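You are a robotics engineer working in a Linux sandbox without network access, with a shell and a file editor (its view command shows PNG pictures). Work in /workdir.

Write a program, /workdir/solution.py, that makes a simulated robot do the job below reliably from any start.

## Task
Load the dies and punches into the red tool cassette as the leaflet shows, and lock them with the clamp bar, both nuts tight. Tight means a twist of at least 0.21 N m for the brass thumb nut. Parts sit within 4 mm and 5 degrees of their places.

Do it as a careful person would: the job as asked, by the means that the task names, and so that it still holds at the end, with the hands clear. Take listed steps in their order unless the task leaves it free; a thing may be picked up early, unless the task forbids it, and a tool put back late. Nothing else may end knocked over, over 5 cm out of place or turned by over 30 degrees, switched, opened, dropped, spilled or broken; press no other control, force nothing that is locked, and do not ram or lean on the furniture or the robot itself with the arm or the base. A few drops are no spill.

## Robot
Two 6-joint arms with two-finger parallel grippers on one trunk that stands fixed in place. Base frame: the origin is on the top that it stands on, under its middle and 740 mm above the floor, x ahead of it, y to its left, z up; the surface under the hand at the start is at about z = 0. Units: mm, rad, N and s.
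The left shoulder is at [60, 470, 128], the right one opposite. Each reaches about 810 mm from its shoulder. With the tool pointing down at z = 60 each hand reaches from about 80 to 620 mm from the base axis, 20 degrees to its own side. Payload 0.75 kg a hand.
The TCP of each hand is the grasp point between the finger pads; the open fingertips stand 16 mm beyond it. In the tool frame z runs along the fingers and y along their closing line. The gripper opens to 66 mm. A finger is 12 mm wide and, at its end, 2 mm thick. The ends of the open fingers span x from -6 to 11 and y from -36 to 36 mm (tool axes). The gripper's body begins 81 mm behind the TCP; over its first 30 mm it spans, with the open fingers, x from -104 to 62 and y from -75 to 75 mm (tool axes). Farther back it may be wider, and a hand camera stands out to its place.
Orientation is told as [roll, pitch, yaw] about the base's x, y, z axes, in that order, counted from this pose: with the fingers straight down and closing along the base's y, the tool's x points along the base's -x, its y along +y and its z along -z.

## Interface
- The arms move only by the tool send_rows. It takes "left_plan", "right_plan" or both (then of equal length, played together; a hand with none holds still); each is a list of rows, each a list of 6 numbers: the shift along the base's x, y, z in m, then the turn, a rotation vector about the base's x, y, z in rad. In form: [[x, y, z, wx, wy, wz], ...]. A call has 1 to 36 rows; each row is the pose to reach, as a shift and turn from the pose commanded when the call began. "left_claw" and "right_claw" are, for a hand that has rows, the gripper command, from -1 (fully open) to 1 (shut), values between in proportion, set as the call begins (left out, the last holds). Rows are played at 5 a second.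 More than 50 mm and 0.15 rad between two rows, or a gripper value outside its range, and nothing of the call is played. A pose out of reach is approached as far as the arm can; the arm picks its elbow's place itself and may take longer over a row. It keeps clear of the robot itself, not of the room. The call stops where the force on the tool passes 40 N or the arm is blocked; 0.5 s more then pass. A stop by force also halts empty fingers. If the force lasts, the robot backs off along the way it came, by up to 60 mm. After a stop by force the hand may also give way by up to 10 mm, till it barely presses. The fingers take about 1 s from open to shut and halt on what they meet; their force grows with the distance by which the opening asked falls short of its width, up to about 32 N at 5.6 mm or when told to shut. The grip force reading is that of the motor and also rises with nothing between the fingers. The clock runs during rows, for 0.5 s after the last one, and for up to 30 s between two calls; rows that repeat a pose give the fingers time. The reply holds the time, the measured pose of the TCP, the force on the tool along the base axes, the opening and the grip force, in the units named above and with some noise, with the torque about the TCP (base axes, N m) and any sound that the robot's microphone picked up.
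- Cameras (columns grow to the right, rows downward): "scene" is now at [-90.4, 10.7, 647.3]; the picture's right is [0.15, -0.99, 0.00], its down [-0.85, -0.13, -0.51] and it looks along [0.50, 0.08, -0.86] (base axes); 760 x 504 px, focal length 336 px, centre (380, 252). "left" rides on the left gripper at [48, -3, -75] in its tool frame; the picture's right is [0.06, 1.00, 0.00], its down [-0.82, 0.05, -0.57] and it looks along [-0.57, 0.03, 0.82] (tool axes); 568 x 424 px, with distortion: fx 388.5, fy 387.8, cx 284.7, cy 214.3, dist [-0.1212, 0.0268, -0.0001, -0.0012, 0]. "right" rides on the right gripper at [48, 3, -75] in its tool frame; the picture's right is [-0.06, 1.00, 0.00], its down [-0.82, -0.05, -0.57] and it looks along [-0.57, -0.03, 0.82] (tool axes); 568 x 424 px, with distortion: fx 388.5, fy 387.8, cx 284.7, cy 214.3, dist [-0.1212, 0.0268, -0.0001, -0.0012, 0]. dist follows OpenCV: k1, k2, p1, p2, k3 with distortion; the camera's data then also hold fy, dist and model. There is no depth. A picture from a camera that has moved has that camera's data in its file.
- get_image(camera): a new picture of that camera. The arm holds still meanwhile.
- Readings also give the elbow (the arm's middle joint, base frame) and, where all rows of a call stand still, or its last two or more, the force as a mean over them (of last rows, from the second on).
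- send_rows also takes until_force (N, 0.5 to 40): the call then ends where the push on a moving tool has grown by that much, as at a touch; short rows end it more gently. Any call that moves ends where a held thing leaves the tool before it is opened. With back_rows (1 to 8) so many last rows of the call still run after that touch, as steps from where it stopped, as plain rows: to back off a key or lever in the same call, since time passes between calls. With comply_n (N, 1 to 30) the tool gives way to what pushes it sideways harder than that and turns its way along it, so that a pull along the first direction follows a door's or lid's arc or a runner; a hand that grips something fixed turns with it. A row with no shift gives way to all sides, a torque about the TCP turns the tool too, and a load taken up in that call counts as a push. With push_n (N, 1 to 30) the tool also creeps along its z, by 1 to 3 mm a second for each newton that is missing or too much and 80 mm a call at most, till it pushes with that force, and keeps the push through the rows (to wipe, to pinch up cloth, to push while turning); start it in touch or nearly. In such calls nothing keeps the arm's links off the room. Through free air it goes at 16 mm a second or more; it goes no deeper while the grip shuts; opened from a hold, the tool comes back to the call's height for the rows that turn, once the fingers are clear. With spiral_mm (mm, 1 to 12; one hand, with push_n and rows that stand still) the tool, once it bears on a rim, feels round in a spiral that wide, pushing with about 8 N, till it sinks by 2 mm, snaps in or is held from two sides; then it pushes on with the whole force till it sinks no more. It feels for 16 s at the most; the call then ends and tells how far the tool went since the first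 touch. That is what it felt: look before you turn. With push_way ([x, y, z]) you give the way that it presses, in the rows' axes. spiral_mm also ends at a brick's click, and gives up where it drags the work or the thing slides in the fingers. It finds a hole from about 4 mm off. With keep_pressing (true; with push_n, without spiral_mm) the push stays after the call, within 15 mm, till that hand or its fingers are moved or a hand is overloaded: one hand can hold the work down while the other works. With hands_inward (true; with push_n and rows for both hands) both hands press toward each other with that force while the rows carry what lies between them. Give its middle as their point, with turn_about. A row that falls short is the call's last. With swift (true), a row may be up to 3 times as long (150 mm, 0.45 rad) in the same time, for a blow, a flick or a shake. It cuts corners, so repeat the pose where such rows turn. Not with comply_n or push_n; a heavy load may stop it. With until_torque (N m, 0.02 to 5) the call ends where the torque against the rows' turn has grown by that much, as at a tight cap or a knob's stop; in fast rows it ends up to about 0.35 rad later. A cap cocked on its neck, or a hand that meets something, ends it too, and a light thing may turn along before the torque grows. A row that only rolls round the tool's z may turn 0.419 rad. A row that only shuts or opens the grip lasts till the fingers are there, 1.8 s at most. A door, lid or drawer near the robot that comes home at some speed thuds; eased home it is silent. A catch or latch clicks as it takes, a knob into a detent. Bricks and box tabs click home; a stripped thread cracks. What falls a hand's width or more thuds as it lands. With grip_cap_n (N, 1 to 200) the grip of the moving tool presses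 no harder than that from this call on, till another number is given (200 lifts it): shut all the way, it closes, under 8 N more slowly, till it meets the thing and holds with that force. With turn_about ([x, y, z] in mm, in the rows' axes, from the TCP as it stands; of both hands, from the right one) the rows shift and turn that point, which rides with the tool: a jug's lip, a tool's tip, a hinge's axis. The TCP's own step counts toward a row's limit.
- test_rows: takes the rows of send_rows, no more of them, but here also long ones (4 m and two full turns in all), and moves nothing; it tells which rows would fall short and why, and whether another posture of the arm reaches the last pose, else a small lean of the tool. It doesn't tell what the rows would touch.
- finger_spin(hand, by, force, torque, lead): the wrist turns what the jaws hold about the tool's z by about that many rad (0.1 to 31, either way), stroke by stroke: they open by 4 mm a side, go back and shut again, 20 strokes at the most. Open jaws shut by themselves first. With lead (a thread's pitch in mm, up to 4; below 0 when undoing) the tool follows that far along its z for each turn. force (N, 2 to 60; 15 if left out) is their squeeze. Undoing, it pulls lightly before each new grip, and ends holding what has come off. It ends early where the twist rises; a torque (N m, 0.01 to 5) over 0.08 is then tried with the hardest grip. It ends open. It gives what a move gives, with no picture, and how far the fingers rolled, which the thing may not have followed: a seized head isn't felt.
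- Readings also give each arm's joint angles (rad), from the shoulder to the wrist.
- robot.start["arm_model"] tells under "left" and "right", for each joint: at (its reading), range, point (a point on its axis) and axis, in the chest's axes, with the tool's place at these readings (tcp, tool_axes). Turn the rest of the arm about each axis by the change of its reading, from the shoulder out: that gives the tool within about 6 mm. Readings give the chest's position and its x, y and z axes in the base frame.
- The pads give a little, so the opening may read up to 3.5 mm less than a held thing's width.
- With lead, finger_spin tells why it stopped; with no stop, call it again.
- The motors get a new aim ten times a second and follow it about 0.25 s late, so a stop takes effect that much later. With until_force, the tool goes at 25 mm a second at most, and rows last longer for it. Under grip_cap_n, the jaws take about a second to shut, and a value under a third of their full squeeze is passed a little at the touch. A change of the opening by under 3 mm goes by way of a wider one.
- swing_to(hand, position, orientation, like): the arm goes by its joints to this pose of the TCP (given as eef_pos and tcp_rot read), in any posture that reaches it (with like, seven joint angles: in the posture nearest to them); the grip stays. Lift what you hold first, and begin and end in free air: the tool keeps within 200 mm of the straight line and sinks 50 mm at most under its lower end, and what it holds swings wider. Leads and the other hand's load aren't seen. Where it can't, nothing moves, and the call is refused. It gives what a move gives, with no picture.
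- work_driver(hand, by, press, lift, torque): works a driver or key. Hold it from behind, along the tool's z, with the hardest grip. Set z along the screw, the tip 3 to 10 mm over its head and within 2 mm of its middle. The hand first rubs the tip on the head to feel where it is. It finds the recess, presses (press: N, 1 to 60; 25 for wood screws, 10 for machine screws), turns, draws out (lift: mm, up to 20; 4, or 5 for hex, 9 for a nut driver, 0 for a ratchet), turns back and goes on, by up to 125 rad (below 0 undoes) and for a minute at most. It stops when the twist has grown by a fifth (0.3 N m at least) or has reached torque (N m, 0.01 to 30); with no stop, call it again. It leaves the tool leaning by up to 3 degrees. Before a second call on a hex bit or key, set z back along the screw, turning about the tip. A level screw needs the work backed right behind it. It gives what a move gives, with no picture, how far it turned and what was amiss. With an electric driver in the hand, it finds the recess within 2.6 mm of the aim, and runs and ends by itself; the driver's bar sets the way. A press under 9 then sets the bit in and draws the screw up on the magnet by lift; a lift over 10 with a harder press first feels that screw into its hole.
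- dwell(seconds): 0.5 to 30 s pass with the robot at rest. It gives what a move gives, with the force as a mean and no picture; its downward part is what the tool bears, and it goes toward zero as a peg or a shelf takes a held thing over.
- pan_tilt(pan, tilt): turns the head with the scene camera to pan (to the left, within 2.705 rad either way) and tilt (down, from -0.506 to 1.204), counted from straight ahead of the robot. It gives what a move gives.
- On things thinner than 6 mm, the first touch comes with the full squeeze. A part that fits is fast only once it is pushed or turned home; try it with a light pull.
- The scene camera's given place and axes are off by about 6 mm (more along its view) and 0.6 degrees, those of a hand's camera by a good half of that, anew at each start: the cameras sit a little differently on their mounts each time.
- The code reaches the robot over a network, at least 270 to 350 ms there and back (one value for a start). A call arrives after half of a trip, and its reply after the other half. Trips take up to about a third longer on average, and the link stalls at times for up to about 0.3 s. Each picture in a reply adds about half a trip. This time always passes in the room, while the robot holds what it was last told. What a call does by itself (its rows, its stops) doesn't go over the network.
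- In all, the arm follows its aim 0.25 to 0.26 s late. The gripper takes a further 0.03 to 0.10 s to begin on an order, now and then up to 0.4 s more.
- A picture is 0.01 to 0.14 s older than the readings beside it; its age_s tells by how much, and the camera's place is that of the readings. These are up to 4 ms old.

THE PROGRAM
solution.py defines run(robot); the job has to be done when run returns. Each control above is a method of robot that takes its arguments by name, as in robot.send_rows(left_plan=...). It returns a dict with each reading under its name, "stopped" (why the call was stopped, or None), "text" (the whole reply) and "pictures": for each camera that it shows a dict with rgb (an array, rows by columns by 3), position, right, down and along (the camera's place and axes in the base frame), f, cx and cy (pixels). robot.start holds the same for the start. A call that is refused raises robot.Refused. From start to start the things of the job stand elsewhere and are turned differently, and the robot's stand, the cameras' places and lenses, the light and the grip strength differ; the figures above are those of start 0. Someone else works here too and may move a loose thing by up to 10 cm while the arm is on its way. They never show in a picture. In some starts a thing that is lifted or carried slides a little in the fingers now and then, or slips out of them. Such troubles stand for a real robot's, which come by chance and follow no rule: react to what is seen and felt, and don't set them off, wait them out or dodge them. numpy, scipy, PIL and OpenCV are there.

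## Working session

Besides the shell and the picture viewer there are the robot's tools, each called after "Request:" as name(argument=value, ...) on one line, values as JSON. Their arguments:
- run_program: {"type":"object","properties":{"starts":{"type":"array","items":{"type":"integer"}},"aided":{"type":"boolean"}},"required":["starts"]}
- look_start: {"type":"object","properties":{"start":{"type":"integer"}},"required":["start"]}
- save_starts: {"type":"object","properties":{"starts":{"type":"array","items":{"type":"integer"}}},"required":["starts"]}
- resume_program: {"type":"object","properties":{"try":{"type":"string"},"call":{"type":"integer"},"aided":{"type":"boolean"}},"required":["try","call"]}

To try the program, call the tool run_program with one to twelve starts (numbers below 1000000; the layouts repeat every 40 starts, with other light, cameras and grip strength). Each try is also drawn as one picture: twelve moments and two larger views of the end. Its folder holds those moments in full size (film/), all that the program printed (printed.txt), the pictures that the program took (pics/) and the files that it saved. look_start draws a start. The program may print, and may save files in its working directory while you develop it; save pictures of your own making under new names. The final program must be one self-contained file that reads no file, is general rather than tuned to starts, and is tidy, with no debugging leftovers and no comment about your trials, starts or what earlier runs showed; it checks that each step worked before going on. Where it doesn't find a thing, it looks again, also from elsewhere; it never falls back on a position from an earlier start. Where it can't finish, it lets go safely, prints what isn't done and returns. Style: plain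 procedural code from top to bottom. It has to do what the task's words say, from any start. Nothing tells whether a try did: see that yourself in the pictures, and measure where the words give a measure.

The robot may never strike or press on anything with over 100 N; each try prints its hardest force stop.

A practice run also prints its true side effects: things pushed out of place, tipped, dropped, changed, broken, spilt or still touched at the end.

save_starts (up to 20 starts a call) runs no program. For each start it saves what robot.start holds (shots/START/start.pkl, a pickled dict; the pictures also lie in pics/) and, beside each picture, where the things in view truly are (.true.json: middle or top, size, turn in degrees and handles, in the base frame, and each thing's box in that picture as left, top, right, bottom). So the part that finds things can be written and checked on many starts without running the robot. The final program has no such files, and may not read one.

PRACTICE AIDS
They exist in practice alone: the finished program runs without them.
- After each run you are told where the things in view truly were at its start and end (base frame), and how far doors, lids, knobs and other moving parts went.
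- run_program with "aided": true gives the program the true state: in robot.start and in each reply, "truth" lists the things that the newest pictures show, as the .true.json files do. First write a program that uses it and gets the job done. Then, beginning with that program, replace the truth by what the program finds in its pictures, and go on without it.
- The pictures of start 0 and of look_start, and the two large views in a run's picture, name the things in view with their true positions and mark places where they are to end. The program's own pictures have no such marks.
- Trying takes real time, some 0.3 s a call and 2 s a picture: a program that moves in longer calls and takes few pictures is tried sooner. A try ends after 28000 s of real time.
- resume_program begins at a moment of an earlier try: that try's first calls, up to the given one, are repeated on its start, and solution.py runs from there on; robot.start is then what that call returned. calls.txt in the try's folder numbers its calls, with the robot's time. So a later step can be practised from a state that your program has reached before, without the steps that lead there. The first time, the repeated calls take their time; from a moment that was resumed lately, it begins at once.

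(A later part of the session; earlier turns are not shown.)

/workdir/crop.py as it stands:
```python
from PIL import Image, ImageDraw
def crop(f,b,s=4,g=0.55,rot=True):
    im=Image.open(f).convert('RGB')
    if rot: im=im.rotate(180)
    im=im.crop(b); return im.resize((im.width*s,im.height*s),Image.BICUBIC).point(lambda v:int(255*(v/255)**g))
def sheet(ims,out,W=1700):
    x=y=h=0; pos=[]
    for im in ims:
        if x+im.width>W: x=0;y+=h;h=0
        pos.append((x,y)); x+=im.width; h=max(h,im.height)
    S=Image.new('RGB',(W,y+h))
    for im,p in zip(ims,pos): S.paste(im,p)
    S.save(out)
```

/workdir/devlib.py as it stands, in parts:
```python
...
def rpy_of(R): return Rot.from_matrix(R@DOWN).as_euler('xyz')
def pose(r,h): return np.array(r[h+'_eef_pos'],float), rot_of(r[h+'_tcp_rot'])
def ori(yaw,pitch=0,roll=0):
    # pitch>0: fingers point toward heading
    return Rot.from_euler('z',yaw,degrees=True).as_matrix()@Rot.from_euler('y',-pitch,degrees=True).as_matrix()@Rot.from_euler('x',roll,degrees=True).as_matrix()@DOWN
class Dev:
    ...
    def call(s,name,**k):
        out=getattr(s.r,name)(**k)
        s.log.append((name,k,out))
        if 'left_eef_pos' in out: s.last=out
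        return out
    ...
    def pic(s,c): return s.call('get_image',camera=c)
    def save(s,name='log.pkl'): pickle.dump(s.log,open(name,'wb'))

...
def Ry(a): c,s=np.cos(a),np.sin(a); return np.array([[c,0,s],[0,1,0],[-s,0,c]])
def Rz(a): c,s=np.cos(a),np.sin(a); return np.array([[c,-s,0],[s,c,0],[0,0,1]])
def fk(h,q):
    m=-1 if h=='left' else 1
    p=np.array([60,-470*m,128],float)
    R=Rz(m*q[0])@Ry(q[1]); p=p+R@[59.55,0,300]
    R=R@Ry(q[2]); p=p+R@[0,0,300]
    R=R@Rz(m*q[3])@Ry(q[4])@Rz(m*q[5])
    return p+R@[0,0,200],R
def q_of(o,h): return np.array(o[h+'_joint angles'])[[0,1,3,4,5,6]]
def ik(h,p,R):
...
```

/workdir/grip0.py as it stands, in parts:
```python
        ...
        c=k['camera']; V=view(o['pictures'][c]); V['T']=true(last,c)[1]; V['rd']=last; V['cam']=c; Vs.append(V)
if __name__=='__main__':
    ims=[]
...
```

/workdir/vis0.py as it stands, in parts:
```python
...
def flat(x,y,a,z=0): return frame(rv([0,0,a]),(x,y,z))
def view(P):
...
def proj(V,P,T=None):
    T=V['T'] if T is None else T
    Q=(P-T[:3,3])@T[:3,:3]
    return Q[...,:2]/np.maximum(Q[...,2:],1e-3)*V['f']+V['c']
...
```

View /workdir/pics/a.png

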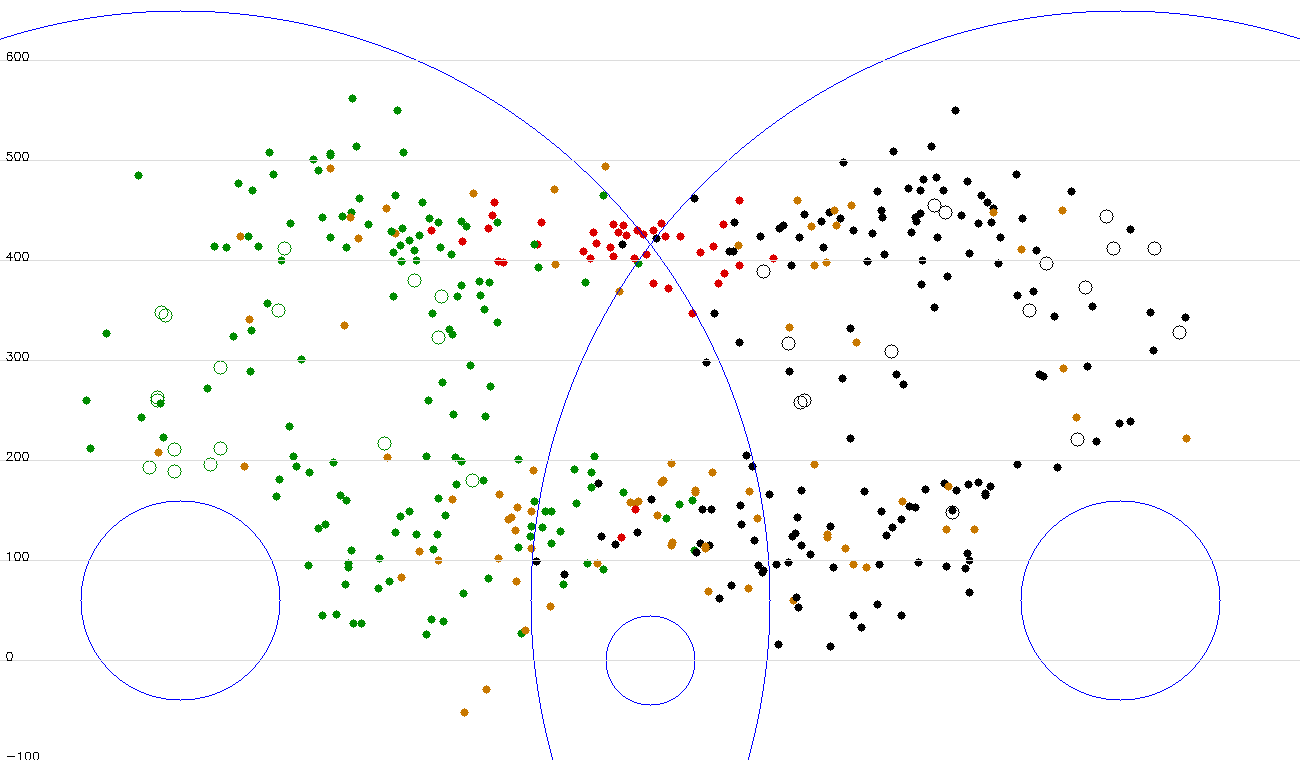

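```bash
cd /workdir
cat > solution.py <<'E'
import sys, os
sys.path.insert(0,'/workdir')
from devlib import *
VIEWS=[(290,300,220,-140,30),(320,130,280,-160,-20),(250,520,250,-10,-20),(320,360,220,-10,30),(260,190,220,-30,30),(230,310,270,70,-20),(170,110,270,40,-20),(310,110,250,50,30)]
def run(robot):
    D=Dev(robot); t0=time.time(); Q={}; 
    def jm(goal,hold=1):
        plans={}; n=1
        for h,q in goal.items():
            while True:
                P=[fk(h,Q[h]+(q-Q[h])*k/n) for k in range(n+1)]
                if all(np.linalg.norm(a[0]-b[0])<40 and Rot.from_matrix(a[1].T@b[1]).magnitude()<0.14 for a,b in zip(P,P[1:])): break
                n+=1
        for k0 in range(0,n,34):
            a={}
            for h,q in goal.items():
                P=[fk(h,Q[h]+(q-Q[h])*k/n) for k in range(k0,min(n,k0+34)+1)]
                rows=[list(map(float,np.r_[(p-P[0][0])/1000,Rot.from_matrix(R@P[0][1].T).as_rotvec()])) for p,R in P[1:]]
                a[h+'_plan']=rows+[rows[-1]]*hold
            o=D.call('send_rows',**a)
            if o['stopped'] or 'short' in o['text']: print(o['text'])
        Q.update(goal); o['qc']=dict(Q)
        return o
    park={h:ik(h,[250,450*m,280],ori(0)) for h,m in(('left',1),('right',-1))}
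    for h in park:
        p,R=fk(h,park[h]); q=park[h]
        o=D.call('swing_to',hand=h,position=list(map(float,p)),orientation=list(map(float,rpy_of(R))),like=[float(x) for x in (q[0],q[1],0,*q[2:])]); Q[h]=q; print(o['clock'],np.round(1000*(q_of(o,h)-q)))
    D.call('pan_tilt',pan=0,tilt=1.05); D.pic('scene'); D.call('pan_tilt',pan=0,tilt=0.7); D.pic('scene')
    for h,m in(('left',1),('right',-1)):
        for i,(x,y,z,yaw,pit) in enumerate(VIEWS):
            q=ik(h,[x,y*m,z],ori(yaw*m,pit)); jm({h:q}); D.pic(h)
            if i in(1,3,4,7): jm({h:q-0.07}); jm({h:q})
        for p,yaw,pit in (([290,30,150],-90,0),([230,200,150],-60,0),([250,400,150],0,0),([380,100,150],-60,0),([330,-20,160],-90,25)):
            q=ik(h,np.multiply(p,[1,m,1]),ori(yaw*m,pit)); jm({h:q+[0,-.15,0,0,0,0]}); jm({h:q-0.07}); jm({h:q}); jm({h:q-0.07}); D.pic(h)
        jm({h:park[h]})
    print('real',time.time()-t0,D.last['clock']); D.save()
E
```

```text
(no output)
```

Request:
run_program(starts=[0,5,7,21,26,39], aided=true)

```text
start 0: the program ran to its end; ended at 185 s after 106 calls; force stops 0; side effects: none; picture: runs/014_start0/film.png
truly, at the start (base frame, mm): green-banded die middle [211.0, 476.0, 17.0], turned 12.0 degrees; red-banded die middle [323.0, 212.0, 10.0], turned -63.0 degrees; blue-banded die middle [345.0, 485.0, 17.0], turned -14.0 degrees; yellow-banded die middle [145.0, 205.0, 30.0], turned 171.0 degrees; ear punch middle [469.0, -227.0, 40.0], turned -63.0 degrees; orange-banded punch middle [452.0, -343.0, 40.0], turned -121.0 degrees; blue-banded punch middle [127.0, -145.0, 40.0], turned 12.0 degrees; ear punch middle [423.0, -149.0, 40.0], turned -160.0 degrees; clamp bar middle [409.0, 67.0, 47.0], turned -80.0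 degrees; brass thumb nut middle [452.0, 264.0, 9.0], turned 44.0 degrees; brass thumb nut middle [333.0, -139.0, 9.0], turned -40.0 degrees; leaflet middle [598.0, 96.0, 133.0], turned -93.0 degrees; ring binder middle [620.0, 560.0, 159.0], turned -88.0 degrees
truly, at the end (base frame, mm): green-banded die middle [211.0, 476.0, 17.0], turned 12.0 degrees; red-banded die middle [323.0, 212.0, 10.0], turned -63.0 degrees; blue-banded die middle [345.0, 485.0, 17.0], turned -14.0 degrees; yellow-banded die middle [145.0, 205.0, 30.0], turned 171.0 degrees; ear punch middle [469.0, -227.0, 40.0], turned -63.0 degrees; orange-banded punch middle [452.0, -343.0, 40.0], turned -121.0 degrees; blue-banded punch middle [127.0, -145.0, 40.0], turned 12.0 degrees; ear punch middle [423.0, -149.0, 40.0], turned -160.0 degrees; clamp bar middle [409.0, 67.0, 47.0], turned -80.0 degrees; brass thumb nut middle [452.0, 264.0, 9.0], turned 44.0 degrees; brass thumb nut middle [333.0, -139.0, 9.0], turned -40.0 degrees; ring binder middle [620.0, 560.0, 159.0], turned -88.0 degrees
1.6 [ 1. 16. -1.  5. -5. -2.]
3.7 [ 5. 23. -3. -2. -5.  5.]
real 174.10066533088684 185.3

start 5: the program ran to its end; ended at 173 s after 106 calls; force stops 3, the hardest at 40 N; side effects: none; picture: runs/014_start5/film.png
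truly, at the start (base frame, mm): green-banded die middle [406.0, 199.0, 30.0], turned -177.0 degrees; red-banded die middle [188.0, 59.0, 30.0], turned -80.0 degrees; blue-banded die middle [110.0, -44.0, 30.0], turned 179.0 degrees; yellow-banded die middle [180.0, 167.0, 30.0], turned 103.0 degrees; ear punch middle [444.0, -456.0, 14.0], turned 67.0 degrees; orange-banded punch middle [328.0, -529.0, 14.0], turned 37.0 degrees; blue-banded punch middle [309.0, -241.0, 26.0], turned 88.0 degrees; ear punch middle [194.0, -102.0, 40.0], turned -159.0 degrees; clamp bar middle [425.0, 24.0, 47.0], turned 76.0 degrees; brass thumb nut middle [427.0, 255.0, 9.0], turned -74.0 degrees; brass thumb nut middle [222.0, -536.0, 9.0], turned 50.0 degrees; ring binder middle [620.0, 460.0, 159.0], turned -88.0 degrees
truly, at the end (base frame, mm): green-banded die middle [406.0, 199.0, 30.0], turned -177.0 degrees; red-banded die middle [188.0, 59.0, 30.0], turned -80.0 degrees; blue-banded die middle [110.0, -44.0, 30.0], turned 179.0 degrees; yellow-banded die middle [180.0, 167.0, 30.0], turned 103.0 degrees; ear punch middle [444.0, -456.0, 14.0], turned 67.0 degrees; orange-banded punch middle [328.0, -529.0, 14.0], turned 37.0 degrees; blue-banded punch middle [309.0, -241.0, 26.0], turned 88.0 degrees; ear punch middle [194.0, -102.0, 40.0], turned -159.0 degrees; clamp bar middle [425.0, 24.0, 47.0], turned 76.0 degrees; brass thumb nut middle [427.0, 255.0, 9.0], turned -74.0 degrees; brass thumb nut middle [222.0, -536.0, 9.0], turned 50.0 degrees; ring binder middle [625.0, 493.0, 161.0], turned -87.0 degrees
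, up to 5 N
chest position: [-0.1, 0.0, 128.1]
chest axes: [[1.0, 0.0001, 0.0], [-0.0001, 1.0, 0.0], [0.0, 0.0, 1.0]]
head pan, tilt: [0.002, 0.7]
hardest press of base, trunk or arm so far: 52 N
stops so far: 3, the hardest at 40 N
stopped in row 16 (left hand): the force on the tool passed its limit at 40 N (the readings are from after the stop); the commanded pose is now the measured one
clock: 65.8
left_eef_pos: [323.4, 531.3, 174.3]
left_tcp_rot: [0.11, -0.132, -0.094]
left_wrist_force: [-3.7, -0.1, -4.1]
left_ft_torque: [0.02, -0.45, -0.02]
left_opening: 66.2
left_grip_force: 0.2
left_joint angles: [-0.176, -0.377, 0.0, 2.142, -0.077, 1.222, -0.243]
left_elbow: [6.7, 459.0, 429.6]
right_eef_pos: [250.8, -450.5, 276.1]
right_tcp_rot: [-0.002, 0.019, 0.0]
right_wrist_force: [-1.1, -0.9, -1.5]
right_ft_torque: [0.0, 0.0, 0.0]
right_opening: 66.0
right_grip_force: 0.1
right_joint angles: [0.103, -0.525, 0.0, 1.901, 0.0, 1.785, 0.101]
right_elbow: [-38.4, -480.4, 417.3]
left joints allow a turn about the tool's z of: [2.793, -3.316]
chest position: [-0.1, 0.0, 128.1]
chest axes: [[1.0, 0.0001, 0.0], [-0.0001, 1.0, 0.0], [0.0, 0.0, 1.0]]
head pan, tilt: [0.002, 0.7]
hardest press of base, trunk or arm so far: 52 N
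stops so far: 4, the hardest at 40 N
stopped in row 9 (left hand): the force on the tool passed its limit at 40 N (the readings are from after the stop); the commanded pose is now the measured one
clock: 89.5
left_eef_pos: [373.5, 529.8, 271.2]
left_tcp_rot: [0.105, -0.042, -0.379]
left_wrist_force: [-11.9, -1.6, -8.5]
left_ft_torque: [-0.16, 0.48, 0.05]
left_opening: 66.2
left_grip_force: 0.1
left_joint angles: [-0.145, -0.185, 0.0, 1.635, -0.07, 1.602, -0.527]
left_elbow: [65.1, 470.3, 435.2]
right_eef_pos: [250.8, -450.5, 276.1]
right_tcp_rot: [-0.002, 0.019, 0.0]
right_wrist_force: [0.7, -0.2, 0.5]
right_ft_torque: [0.0, -0.03, 0.0]
right_opening: 66.0
right_grip_force: 0.0
right_joint angles: [0.103, -0.525, 0.0, 1.901, 0.0, 1.785, 0.101]
right_elbow: [-38.4, -480.4, 417.3]
left joints allow a turn about the tool's z of: [2.443, -3.491]
chest position: [-0.1, 0.0, 128.1]
chest axes: [[1.0, 0.0001, 0.0], [-0.0001, 1.0, 0.0], [0.0, 0.0, 1.0]]
head pan, tilt: [0.002, 0.7]
hardest press of base, trunk or arm so far: 52 N
stops so far: 5, the hardest at 40 N
stopped in row 16 (left hand): the force on the tool passed its limit at 40 N (the readings are from after the stop); the commanded pose is now the measured one
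real 163.49874758720398 172.9

start 7: the program ran to its end; ended at 189 s after 106 calls; force stops 0; side effects: none; picture: runs/014_start7/film.png
truly, at the start (base frame, mm): green-banded die middle [149.0, 105.0, 30.0], turned 74.0 degrees; red-banded die middle [223.0, 487.0, 30.0], turned -134.0 degrees; blue-banded die middle [443.0, 328.0, 30.0], turned -76.0 degrees; yellow-banded die middle [429.0, 259.0, 30.0], turned 8.0 degrees; ear punch middle [260.0, -154.0, 24.0], turned -85.0 degrees; orange-banded punch middle [221.0, -427.0, 14.0], turned 143.0 degrees; blue-banded punch middle [428.0, -261.0, 40.0], turned 167.0 degrees; ear punch middle [116.0, 35.0, 40.0], turned -178.0 degrees; clamp bar middle [413.0, 40.0, 47.0], turned -88.0 degrees; brass thumb nut middle [196.0, -164.0, 9.0], turned -34.0 degrees; brass thumb nut middle [460.0, -147.0, 9.0], turned 96.0 degrees; leaflet middle [595.0, 78.0, 133.0], turned -88.0 degrees
truly, at the end (base frame, mm): green-banded die middle [149.0, 105.0, 30.0], turned 74.0 degrees; red-banded die middle [223.0, 487.0, 30.0], turned -134.0 degrees; blue-banded die middle [443.0, 328.0, 30.0], turned -76.0 degrees; yellow-banded die middle [429.0, 259.0, 30.0], turned 8.0 degrees; ear punch middle [260.0, -154.0, 24.0], turned -85.0 degrees; orange-banded punch middle [221.0, -427.0, 14.0], turned 143.0 degrees; blue-banded punch middle [428.0, -261.0, 40.0], turned 167.0 degrees; ear punch middle [116.0, 35.0, 40.0], turned -178.0 degrees; clamp bar middle [413.0, 40.0, 47.0], turned -88.0 degrees; brass thumb nut middle [196.0, -164.0, 9.0], turned -34.0 degrees; brass thumb nut middle [460.0, -147.0, 9.0], turned 96.0 degrees; ring binder middle [620.0, 560.0, 159.0], turned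 -88.0 degrees
2.0 [ 5. 19. -5.  2.  6.  1.]
4.1 [ 5. 19. -1.  2. -5.  5.]
real 177.1593463420868 188.9

start 21: the program ran to its end; ended at 181 s after 106 calls; force stops 0; side effects: none; picture: runs/014_start21/film.png
truly, at the start (base frame, mm): green-banded die middle [505.0, 320.0, 30.0], turned -11.0 degrees; red-banded die middle [97.0, 63.0, 30.0], turned 91.0 degrees; blue-banded die middle [244.0, 165.0, 30.0], turned 159.0 degrees; yellow-banded die middle [365.0, 170.0, 30.0], turned 114.0 degrees; ear punch middle [423.0, -287.0, 40.0], turned -26.0 degrees; orange-banded punch middle [151.0, -61.0, 40.0], turned 23.0 degrees; blue-banded punch middle [365.0, -367.0, 40.0], turned -62.0 degrees; ear punch middle [282.0, -192.0, 40.0], turned -10.0 degrees; clamp bar middle [377.0, -68.0, 47.0], turned -102.0 degrees; brass thumb nut middle [-29.0, 164.0, 9.0], turned -27.0 degrees; brass thumb nut middle [72.0, -98.0, 9.0], turned 142.0 degrees; leaflet middle [574.0, 31.0, 133.0], turned -91.0 degrees
truly, at the end (base frame, mm): green-banded die middle [505.0, 320.0, 30.0], turned -11.0 degrees; red-banded die middle [97.0, 63.0, 30.0], turned 91.0 degrees; blue-banded die middle [244.0, 165.0, 30.0], turned 159.0 degrees; yellow-banded die middle [365.0, 170.0, 30.0], turned 114.0 degrees; ear punch middle [423.0, -287.0, 40.0], turned -26.0 degrees; orange-banded punch middle [151.0, -61.0, 40.0], turned 23.0 degrees; blue-banded punch middle [365.0, -367.0, 40.0], turned -62.0 degrees; ear punch middle [282.0, -192.0, 40.0], turned -10.0 degrees; clamp bar middle [377.0, -68.0, 47.0], turned -102.0 degrees; ring binder middle [570.0, 510.0, 159.0], turned -88.0 degrees
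2.0 [ 7. 18. -1. -2.  2.  1.]
3.9 [ 1. 18. -1.  5. -5.  1.]
real 170.98767161369324 181.3

start 26: the program ran to its end; ended at 185 s after 106 calls; force stops 0; side effects: none; picture: runs/014_start26/film.png
truly, at the start (base frame, mm): green-banded die middle [243.0, 509.0, 30.0], turned 146.0 degrees; red-banded die middle [129.0, 90.0, 30.0], turned 143.0 degrees; blue-banded die middle [126.0, 213.0, 30.0], turned -150.0 degrees; yellow-banded die middle [415.0, 250.0, 30.0], turned -117.0 degrees; ear punch middle [45.0, -203.0, 40.0], turned -79.0 degrees; orange-banded punch middle [96.0, -126.0, 40.0], turned -164.0 degrees; blue-banded punch middle [317.0, -138.0, 24.0], turned 170.0 degrees; ear punch middle [344.0, -404.0, 40.0], turned 14.0 degrees; clamp bar middle [437.0, -11.0, 47.0], turned -81.0 degrees; brass thumb nut middle [114.0, -55.0, 9.0], turned 30.0 degrees; brass thumb nut middle [112.0, -195.0, 9.0], turned -149.0 degrees; leaflet middle [624.0, 77.0, 133.0], turned -87.0 degrees
truly, at the end (base frame, mm): green-banded die middle [243.0, 509.0, 30.0], turned 146.0 degrees; red-banded die middle [129.0, 90.0, 30.0], turned 143.0 degrees; blue-banded die middle [126.0, 213.0, 30.0], turned -150.0 degrees; yellow-banded die middle [415.0, 250.0, 30.0], turned -117.0 degrees; orange-banded punch middle [96.0, -126.0, 40.0], turned -164.0 degrees; blue-banded punch middle [317.0, -138.0, 24.0], turned 170.0 degrees; ear punch middle [344.0, -404.0, 40.0], turned 14.0 degrees; clamp bar middle [437.0, -11.0, 47.0], turned -81.0 degrees; brass thumb nut middle [114.0, -55.0, 9.0], turned 30.0 degrees; brass thumb nut middle [112.0, -195.0, 9.0], turned -149.0 degrees; ring binder middle [620.0, 560.0, 159.0],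 turned -88.0 degrees
1.9 [ 3. 18. -1.  3. -5.  0.]
4.0 [ 5. 18. -1.  0.  2.  5.]
real 174.51263546943665 184.4

start 39: the program ran to its end; ended at 185 s after 106 calls; force stops 0; side effects: none; picture: runs/014_start39/film.png
truly, at the start (base frame, mm): green-banded die middle [91.0, 47.0, 30.0], turned -101.0 degrees; red-banded die middle [550.0, 253.0, 30.0], turned 52.0 degrees; blue-banded die middle [156.0, -29.0, 30.0], turned -104.0 degrees; yellow-banded die middle [432.0, 248.0, 30.0], turned -18.0 degrees; ear punch middle [550.0, -305.0, 40.0], turned 3.0 degrees; orange-banded punch middle [400.0, -272.0, 40.0], turned 30.0 degrees; blue-banded punch middle [14.0, -180.0, 40.0], turned -82.0 degrees; ear punch middle [88.0, -112.0, 40.0], turned -9.0 degrees; clamp bar middle [428.0, 57.0, 47.0], turned -99.0 degrees; brass thumb nut middle [149.0, 119.0, 9.0], turned 162.0 degrees; brass thumb nut middle [434.0, -161.0, 9.0], turned -76.0 degrees; leaflet middle [638.0, -18.0, 133.0], turned -87.0 degrees; pen pot middle [690.0, -470.0, 49.0], turned -90.0 degrees
truly, at the end (base frame, mm): green-banded die middle [91.0, 47.0, 30.0], turned -101.0 degrees; red-banded die middle [550.0, 253.0, 30.0], turned 52.0 degrees; blue-banded die middle [156.0, -29.0, 30.0], turned -104.0 degrees; yellow-banded die middle [432.0, 248.0, 30.0], turned -18.0 degrees; ear punch middle [550.0, -305.0, 40.0], turned 3.0 degrees; orange-banded punch middle [400.0, -272.0, 40.0], turned 30.0 degrees; ear punch middle [88.0, -112.0, 40.0], turned -9.0 degrees; clamp bar middle [428.0, 57.0, 47.0], turned -99.0 degrees; brass thumb nut middle [149.0, 119.0, 9.0], turned 162.0 degrees; brass thumb nut middle [434.0, -161.0, 9.0], turned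 -76.0 degrees; ring binder middle [620.0, 560.0, 159.0], turned -88.0 degrees
2.5 [ 7. 19. -1.  0.  2.  8.]
4.1 [ 8. 18. -1.  0. -5.  8.]
real 166.99267387390137 184.4
```

```bash
cd /workdir; tail -n 4 runs/014*/printed.txt runs/01[5-9]*/printed.txt | cut -c1-200
```

```text
==> runs/014_start0/printed.txt <==
1.6 [ 1. 16. -1.  5. -5. -2.]
3.7 [ 5. 23. -3. -2. -5.  5.]
real 174.10066533088684 185.3

==> runs/014_start21/printed.txt <==
2.0 [ 7. 18. -1. -2.  2.  1.]
3.9 [ 1. 18. -1.  5. -5.  1.]
real 170.98767161369324 181.3

==> runs/014_start26/printed.txt <==
1.9 [ 3. 18. -1.  3. -5.  0.]
4.0 [ 5. 18. -1.  0.  2.  5.]
real 174.51263546943665 184.4

==> runs/014_start39/printed.txt <==
2.5 [ 7. 19. -1.  0.  2.  8.]
4.1 [ 8. 18. -1.  0. -5.  8.]
real 166.99267387390137 184.4

==> runs/014_start5/printed.txt <==
hardest press of base, trunk or arm so far: 52 N
stops so far: 5, the hardest at 40 N
stopped in row 16 (left hand): the force on the tool passed its limit at 40 N (the readings are from after the stop); the commanded pose is now the measured one
real 163.49874758720398 172.9

==> runs/014_start7/printed.txt <==
2.0 [ 5. 19. -5.  2.  6.  1.]
4.1 [ 5. 19. -1.  2. -5.  5.]
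real 177.1593463420868 188.9tail: cannot open 'runs/01[5-9]*/printed.txt' for reading: No such file or directory
```

```bash
cd /workdir && python3 - <<'E'
import pickle,numpy as np
from devlib import *
np.set_printoptions(precision=2,suppress=True,linewidth=160)
L=pickle.load(open('runs/014_start5/log.pkl','rb'))
for i,(n,k,o) in enumerate(L[:16]):
    if 'clock' in o: print(i,n,o['clock'],o['left_eef_pos'],q_of(o,'left'),o['right_eef_pos'],o['stopped'],o.get('qc',{}).get('left'),o['left_wrist_force'])
print(L[1][2]['text'][-400:]); print(L[2][2]['text'][-400:])
for s in range(40):
    st=pickle.load(open(f'shots/{s}/start.pkl','rb')); print(s,st['left_eef_pos'],st['right_eef_pos'],end=' | ')
E
```

```text
0 start 0.0 [300.8, 469.9, 325.5] [ 0.   -0.34  1.59 -0.    1.9  -0.  ] [274.6, -352.2, 335.7] None None [-0.8, 0.6, 0.8]
1 swing_to 1.2 [253.0, 451.0, 278.3] [ 0.1  -0.52  1.89  0.    1.79  0.1 ] [274.7, -352.2, 335.7] None None [7.9, 1.4, 8.9]
2 swing_to 2.7 [251.9, 450.8, 277.0] [ 0.1  -0.52  1.89  0.    1.79  0.1 ] [251.9, -449.3, 277.7] None None [8.5, 1.5, 8.9]
3 pan_tilt 4.2 [251.7, 450.7, 276.8] [ 0.1  -0.52  1.89  0.    1.79  0.1 ] [251.7, -450.1, 276.7] None None [9.0, 0.7, 8.1]
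5 pan_tilt 6.2 [251.5, 450.7, 276.6] [ 0.1  -0.52  1.9   0.    1.79  0.1 ] [251.5, -450.1, 276.5] None None [7.3, -0.1, 6.6]
7 send_rows 11.5 [286.7, 301.9, 215.7] [ 0.33 -0.11  1.83  0.45  1.71 -2.11] [251.2, -450.2, 276.3] None [ 0.33 -0.11  1.81  0.45  1.71 -2.11] [-11.0, 4.4, -4.3]
9 send_rows 14.5 [317.7, 131.5, 273.8] [ 1.08  0.2   1.2  -0.35  1.71 -1.77] [251.2, -450.2, 276.4] None [ 1.08  0.2   1.17 -0.35  1.7  -1.77] [-8.0, 15.3, -9.3]
11 send_rows 16.3 [357.5, 144.7, 317.9] [ 1.01  0.16  1.13 -0.42  1.63 -1.83] [251.2, -450.2, 276.4] None [ 1.01  0.13  1.1  -0.42  1.63 -1.84] [-1.0, -1.0, -6.6]
12 send_rows 17.7 [320.7, 129.5, 277.1] [ 1.08  0.2   1.19 -0.35  1.69 -1.77] [251.1, -450.2, 276.4] None [ 1.08  0.2   1.17 -0.35  1.7  -1.77] [2.0, -1.2, 5.7]
13 send_rows 22.6 [254.1, 518.7, 245.6] [-0.14 -0.31  1.88 -0.11  1.92 -0.34] [251.0, -450.2, 276.4] None [-0.15 -0.33  1.87 -0.12  1.92 -0.34] [11.8, 2.2, 4.8]
15 send_rows 25.5 [320.0, 373.8, 211.5] [ 0.48 -0.55  2.2  -0.19  1.08  0.38] [250.9, -450.2, 276.5] stopped in row 8 (left hand): the arm was blocked (upper arm on something outside); the commanded pose is now the measured one [ 0.52 -0.58  2.21 -0.2   1.02  0.41] [-1.8, 3.6, -8.3]
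352.2, 335.7]
right_tcp_rot: [-0.003, 0.002, 0.003]
right_wrist_force: [0.8, 0.7, 1.3]
right_ft_torque: [0.05, 0.13, 0.04]
right_opening: 66.0
right_grip_force: 0.1
right_joint angles: [0.504, -0.314, 0.0, 1.532, -0.003, 1.927, 0.499]
right_elbow: [28.7, -485.4, 433.6]
chest position: [-0.1, 0.0, 128.1]
chest axes: [[1.0, 0.0, 0.0], [0.0, 1.0, 0.0], [0.0, 0.0, 1.0]]
head pan, tilt: [-0.433, 0.993]
9.3, 277.7]
right_tcp_rot: [-0.004, 0.019, 0.002]
right_wrist_force: [9.0, 1.4, 6.9]
right_ft_torque: [-0.12, 0.44, -0.06]
right_opening: 66.0
right_grip_force: 0.0
right_joint angles: [0.108, -0.518, 0.0, 1.89, -0.002, 1.791, 0.106]
right_elbow: [-38.5, -479.7, 418.8]
chest position: [-0.1, 0.0, 128.1]
chest axes: [[1.0, 0.0, 0.0], [0.0, 1.0, 0.0], [0.0, 0.0, 1.0]]
head pan, tilt: [-0.433, 0.993]
0 [338.0, 247.4, 232.9] [342.3, -91.9, 231.6] | 1 [347.0, 69.5, 231.0] [330.8, -256.8, 263.9] | 2 [324.8, 142.2, 263.9] [325.5, -139.5, 231.8] | 3 [345.8, 77.4, 231.3] [300.8, -187.3, 289.7] | 4 [319.1, 153.8, 232.0] [312.9, -166.1, 264.5] | 5 [300.8, 469.9, 325.5] [274.6, -352.2, 335.7] | 6 [340.4, 99.1, 254.3] [308.9, -173.1, 231.8] | 7 [272.8, 99.8, 281.0] [310.9, -169.6, 232.1] | 8 [278.1, 313.5, 329.8] [396.0, -470.2, 205.0] | 9 [340.3, 99.6, 231.2] [396.0, -469.4, 226.7] | 10 [344.8, 81.9, 231.0] [278.8, -218.7, 304.6] | 11 [324.7, 142.7, 255.3] [322.4, -146.6, 231.9] | 12 [310.9, 170.2, 233.3] [349.1, -59.9, 230.8] | 13 [312.6, 166.9, 233.2] [344.9, -80.8, 230.9] | 14 [351.3, 46.7, 231.0] [424.1, -373.1, 232.5] | 15 [273.6, 98.2, 281.7] [320.0, -152.1, 231.6] | 16 [286.5, 49.3, 275.8] [286.4, -208.0, 287.4] | 17 [323.7, 143.5, 282.6] [280.4, -73.4, 265.4] | 18 [342.1, 91.9, 230.7] [395.9, -469.7, 227.7] | 19 [346.6, 74.9, 230.1] [317.0, -159.1, 263.5] | 20 [343.3, 239.6, 233.2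] [334.4, -116.1, 231.8] | 21 [339.9, 101.7, 252.8] [303.7, -181.5, 280.6] | 22 [315.0, 162.9, 261.6] [337.1, -110.8, 257.5] | 23 [274.5, 95.1, 280.5] [316.4, -159.4, 260.1] | 24 [341.9, 241.9, 232.7] [352.3, -36.6, 231.8] | 25 [327.5, 134.5, 276.4] [357.3, -217.3, 233.1] | 26 [314.6, 164.0, 257.5] [343.7, -85.5, 230.9] | 27 [316.3, 159.3, 232.5] [325.2, -140.8, 254.9] | 28 [339.1, 105.1, 259.6] [312.8, -165.4, 264.2] | 29 [304.7, 181.3, 286.4] [339.8, -98.4, 231.5] | 30 [326.0, 140.0, 270.6] [363.9, -207.3, 232.6] | 31 [331.7, 125.2, 231.0] [363.8, -206.8, 232.7] | 32 [290.1, 12.7, 230.7] [297.6, -294.2, 314.7] | 33 [329.6, 130.8, 257.0] [267.3, -112.7, 281.3] | 34 [283.8, 62.1, 275.4] [302.7, -288.3, 287.8] | 35 [321.0, 149.6, 232.0] [324.8, -142.8, 232.4] | 36 [336.8, 110.0, 231.4] [331.6, -255.3, 233.4] | 37 [335.5, 114.3, 231.7] [302.7, -184.4, 274.3] | 38 [280.7, 75.6, 275.4] [313.3, -164.9, 232.3] | 39 [290.1, 9.8, 230.2] [339.8, -297.0, 233.3] | 
```

View /workdir/runs/014_start5/film.png

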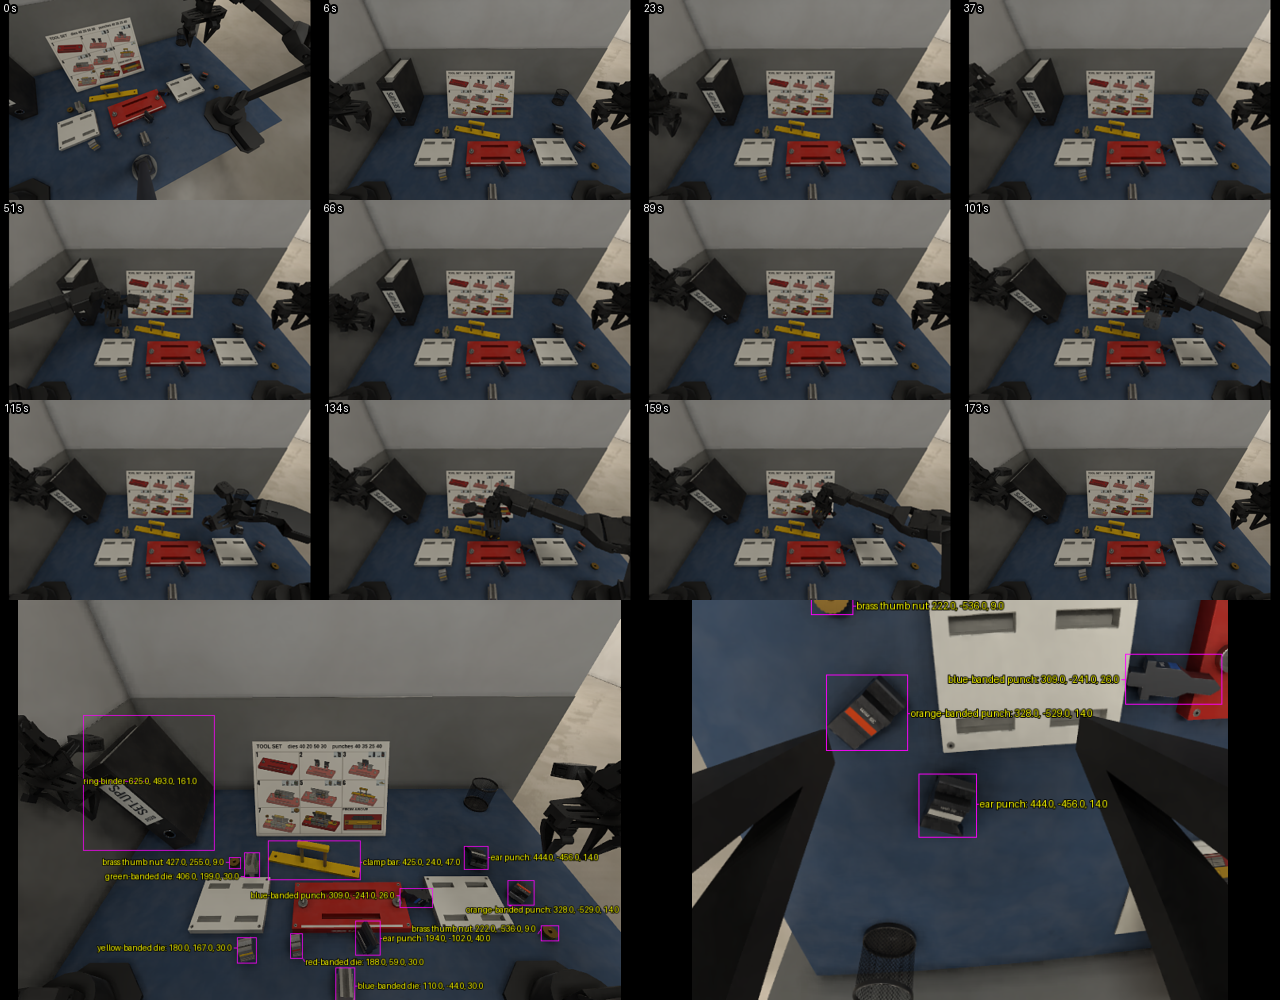

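```bash
cd /workdir
python3 - <<'E'
import pickle,numpy as np,cv2
from vis0 import *
from PIL import Image,ImageDraw
from crop import sheet
ims=[]
for s in (0,5,21,39):
    L=pickle.load(open(f'runs/014_start{s}/log.pkl','rb')); V=view(L[4][2]['pictures']['scene'])
    x,y=np.meshgrid(np.arange(950,-200,-2.),np.arange(850,-950,-2.),indexing='ij')
    uv=proj(V,np.stack([x,y,x*0],-1)).astype(np.float32); im=cv2.remap(V['img'],uv[...,0],uv[...,1],cv2.INTER_LINEAR)
    im=Image.fromarray((255*(np.clip(im,0,255)/255)**.6).astype(np.uint8)); d=ImageDraw.Draw(im)
    for v in range(-900,900,100): d.line([((850-v)/2,0),((850-v)/2,12)],fill=(255,0,0)); d.text(((850-v)/2+2,12),str(v),fill=(255,255,0))
    for v in range(-100,950,100): d.line([(0,(950-v)/2),(12,(950-v)/2)],fill=(255,0,0)); d.text((14,(950-v)/2),str(v),fill=(255,255,0))
    ims.append(im)
sheet(ims,'pics/a.png',1800)
E
```

```text
(no output)
```

View /workdir/pics/a.png

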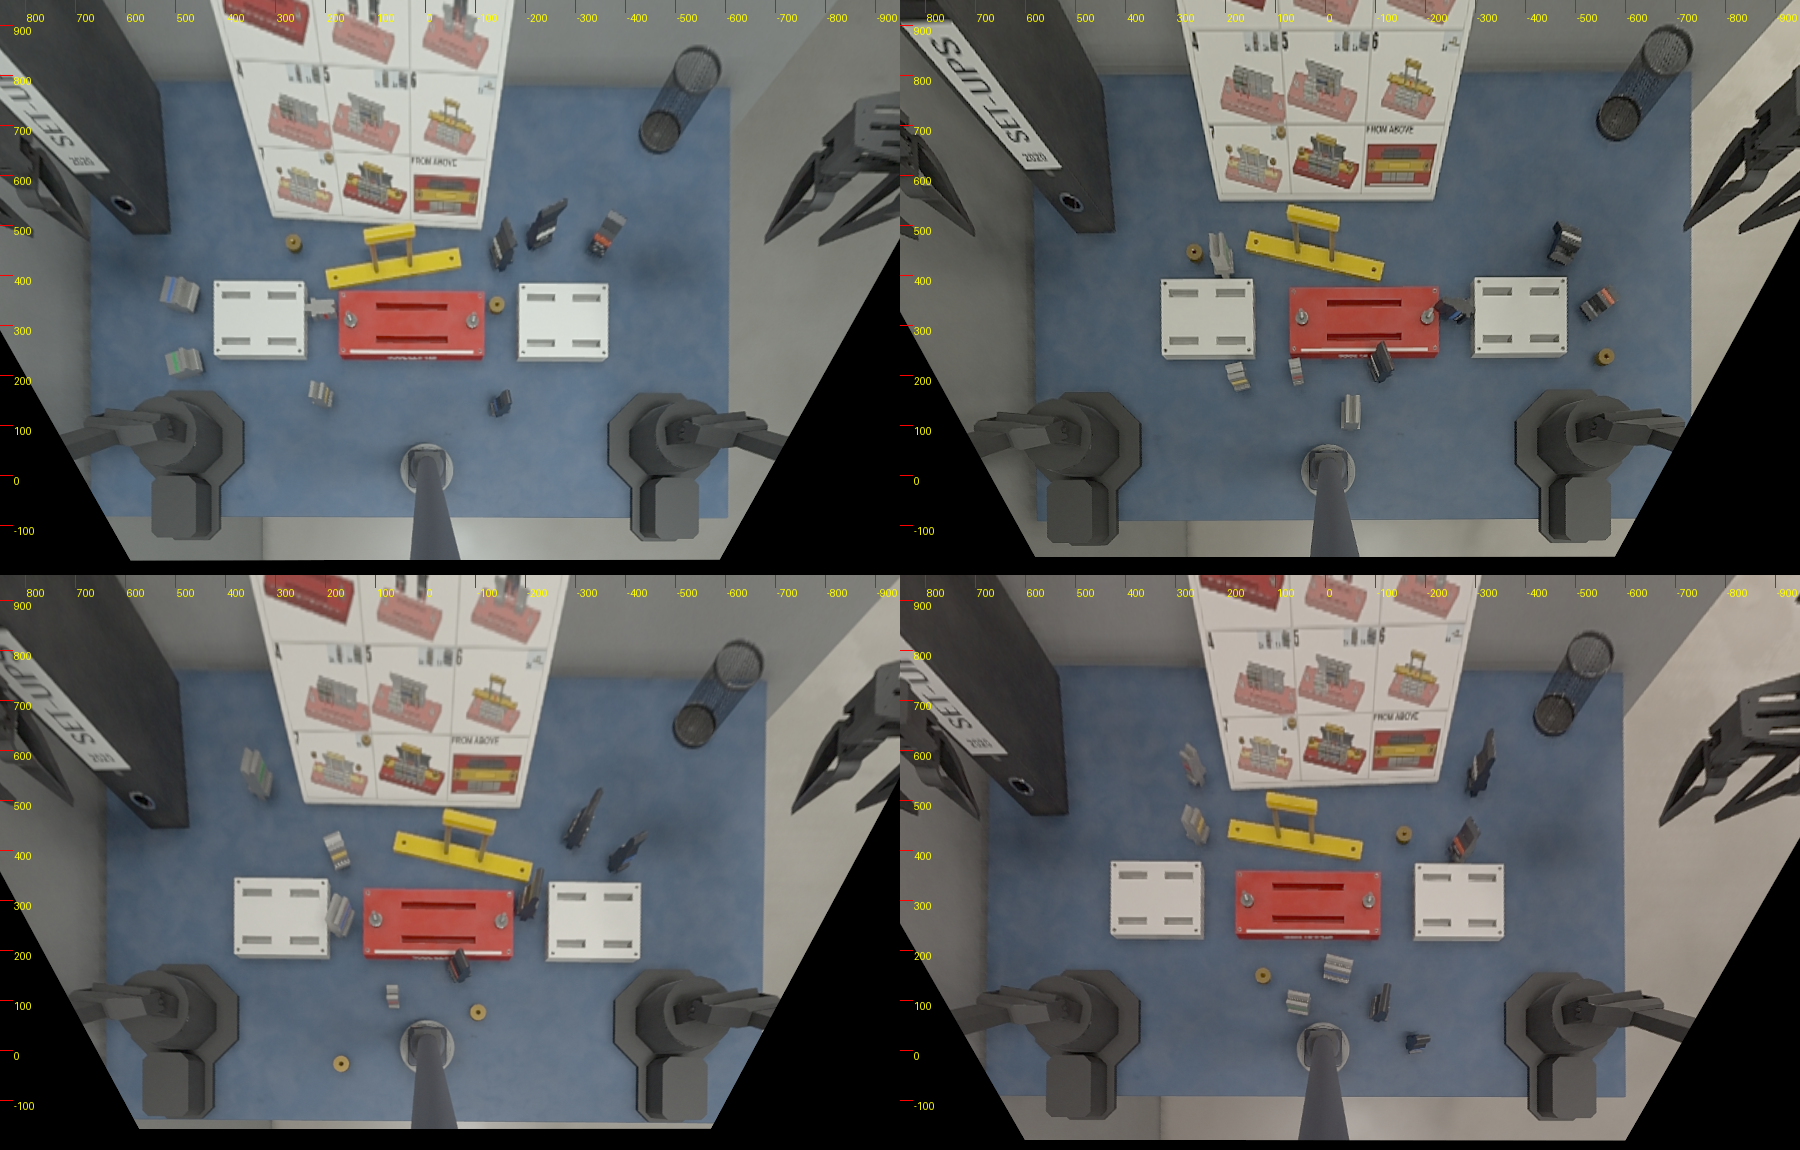

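```bash
cd /workdir && cat > fr2.py <<'E'
import pickle,numpy as np
from devlib import *
import matplotlib; matplotlib.use('Agg'); import matplotlib.pyplot as plt
np.set_printoptions(precision=1,suppress=True,linewidth=160)
def chain(h,q):
    m=-1 if h=='left' else 1
    p0=np.array([60,-470*m,128.]); R1=Rz(m*q[0]); R2=R1@Ry(q[1]); p2=p0+R2@[59.55,0,300]; R3=R2@Ry(q[2]); p4=p2+R3@[0,0,300]; R4=R3@Rz(m*q[3]); R5=R4@Ry(q[4]); R6=R5@Rz(m*q[5])
    return [p0,p0,p2,p4,p4,p4],[m*R1[:,2],R2[:,1],R3[:,1],m*R3[:,2],R5[:,1],m*R6[:,2]],R6
def lever(h,q):
    P,A,R=chain(h,q); w=P[3]; g=np.array([0,0,-1.])
    def tq(c,upto): return np.array([np.cross(c-P[j],g)@A[j] if j<upto else 0 for j in range(6)])/1000
    return tq(P[0]+(P[2]-P[0])*.7,2)*0.8+tq((P[2]+w)/2,3)*0.9+tq(w+R@[-10,0,75],6)*0.9, tq(w+R[:,2]*200,6)
rows=[]
for s in (0,5,7,21,26,39):
    L=pickle.load(open(f'runs/014_start{s}/log.pkl','rb')); prev=None
    for n,k,o in L:
        if 'qc' not in o: continue
        h='left' if 'left_plan' in k else 'right'
        if prev is not None and not (s==5 and h=='left'):
            q=ik(h,*pose(o,h)); d=o['qc'][h]-prev[h]; rows.append((s,h=='left',*q,*(1000*(o['qc'][h]-q)),*d,*lever(h,q)[0]))
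        prev=o['qc']
A=np.array(rows); pickle.dump(A,open('fr2.pkl','wb'))
if __name__=='__main__':
    fig,ax=plt.subplots(2,3,figsize=(17,10))
    for j in range(6):
        a=ax.flat[j]; big=np.abs(A[:,14+j])>0.068; sm=np.abs(A[:,14+j])<0.072
        for sg,mk in((1,'^'),(-1,'v')):
            m=big&(np.sign(A[:,14+j])==sg); x=A[m,20+j] if j in(1,2,3,4) else A[m,2+j]
            a.scatter(x,A[m,8+j],c=A[m,0],marker=mk,s=np.where(sm[m],25,6),cmap='jet')
        a.grid(); a.set_title(str(j))
    plt.tight_layout(); plt.savefig('pics/a.png',dpi=90)
E
python3 fr2.py
```

```text
Traceback (most recent call last):
  File "/workdir/fr2.py", line 3, in <module>
    import matplotlib; matplotlib.use('Agg'); import matplotlib.pyplot as plt
    ^^^^^^^^^^^^^^^^^
ModuleNotFoundError: No module named 'matplotlib'
```

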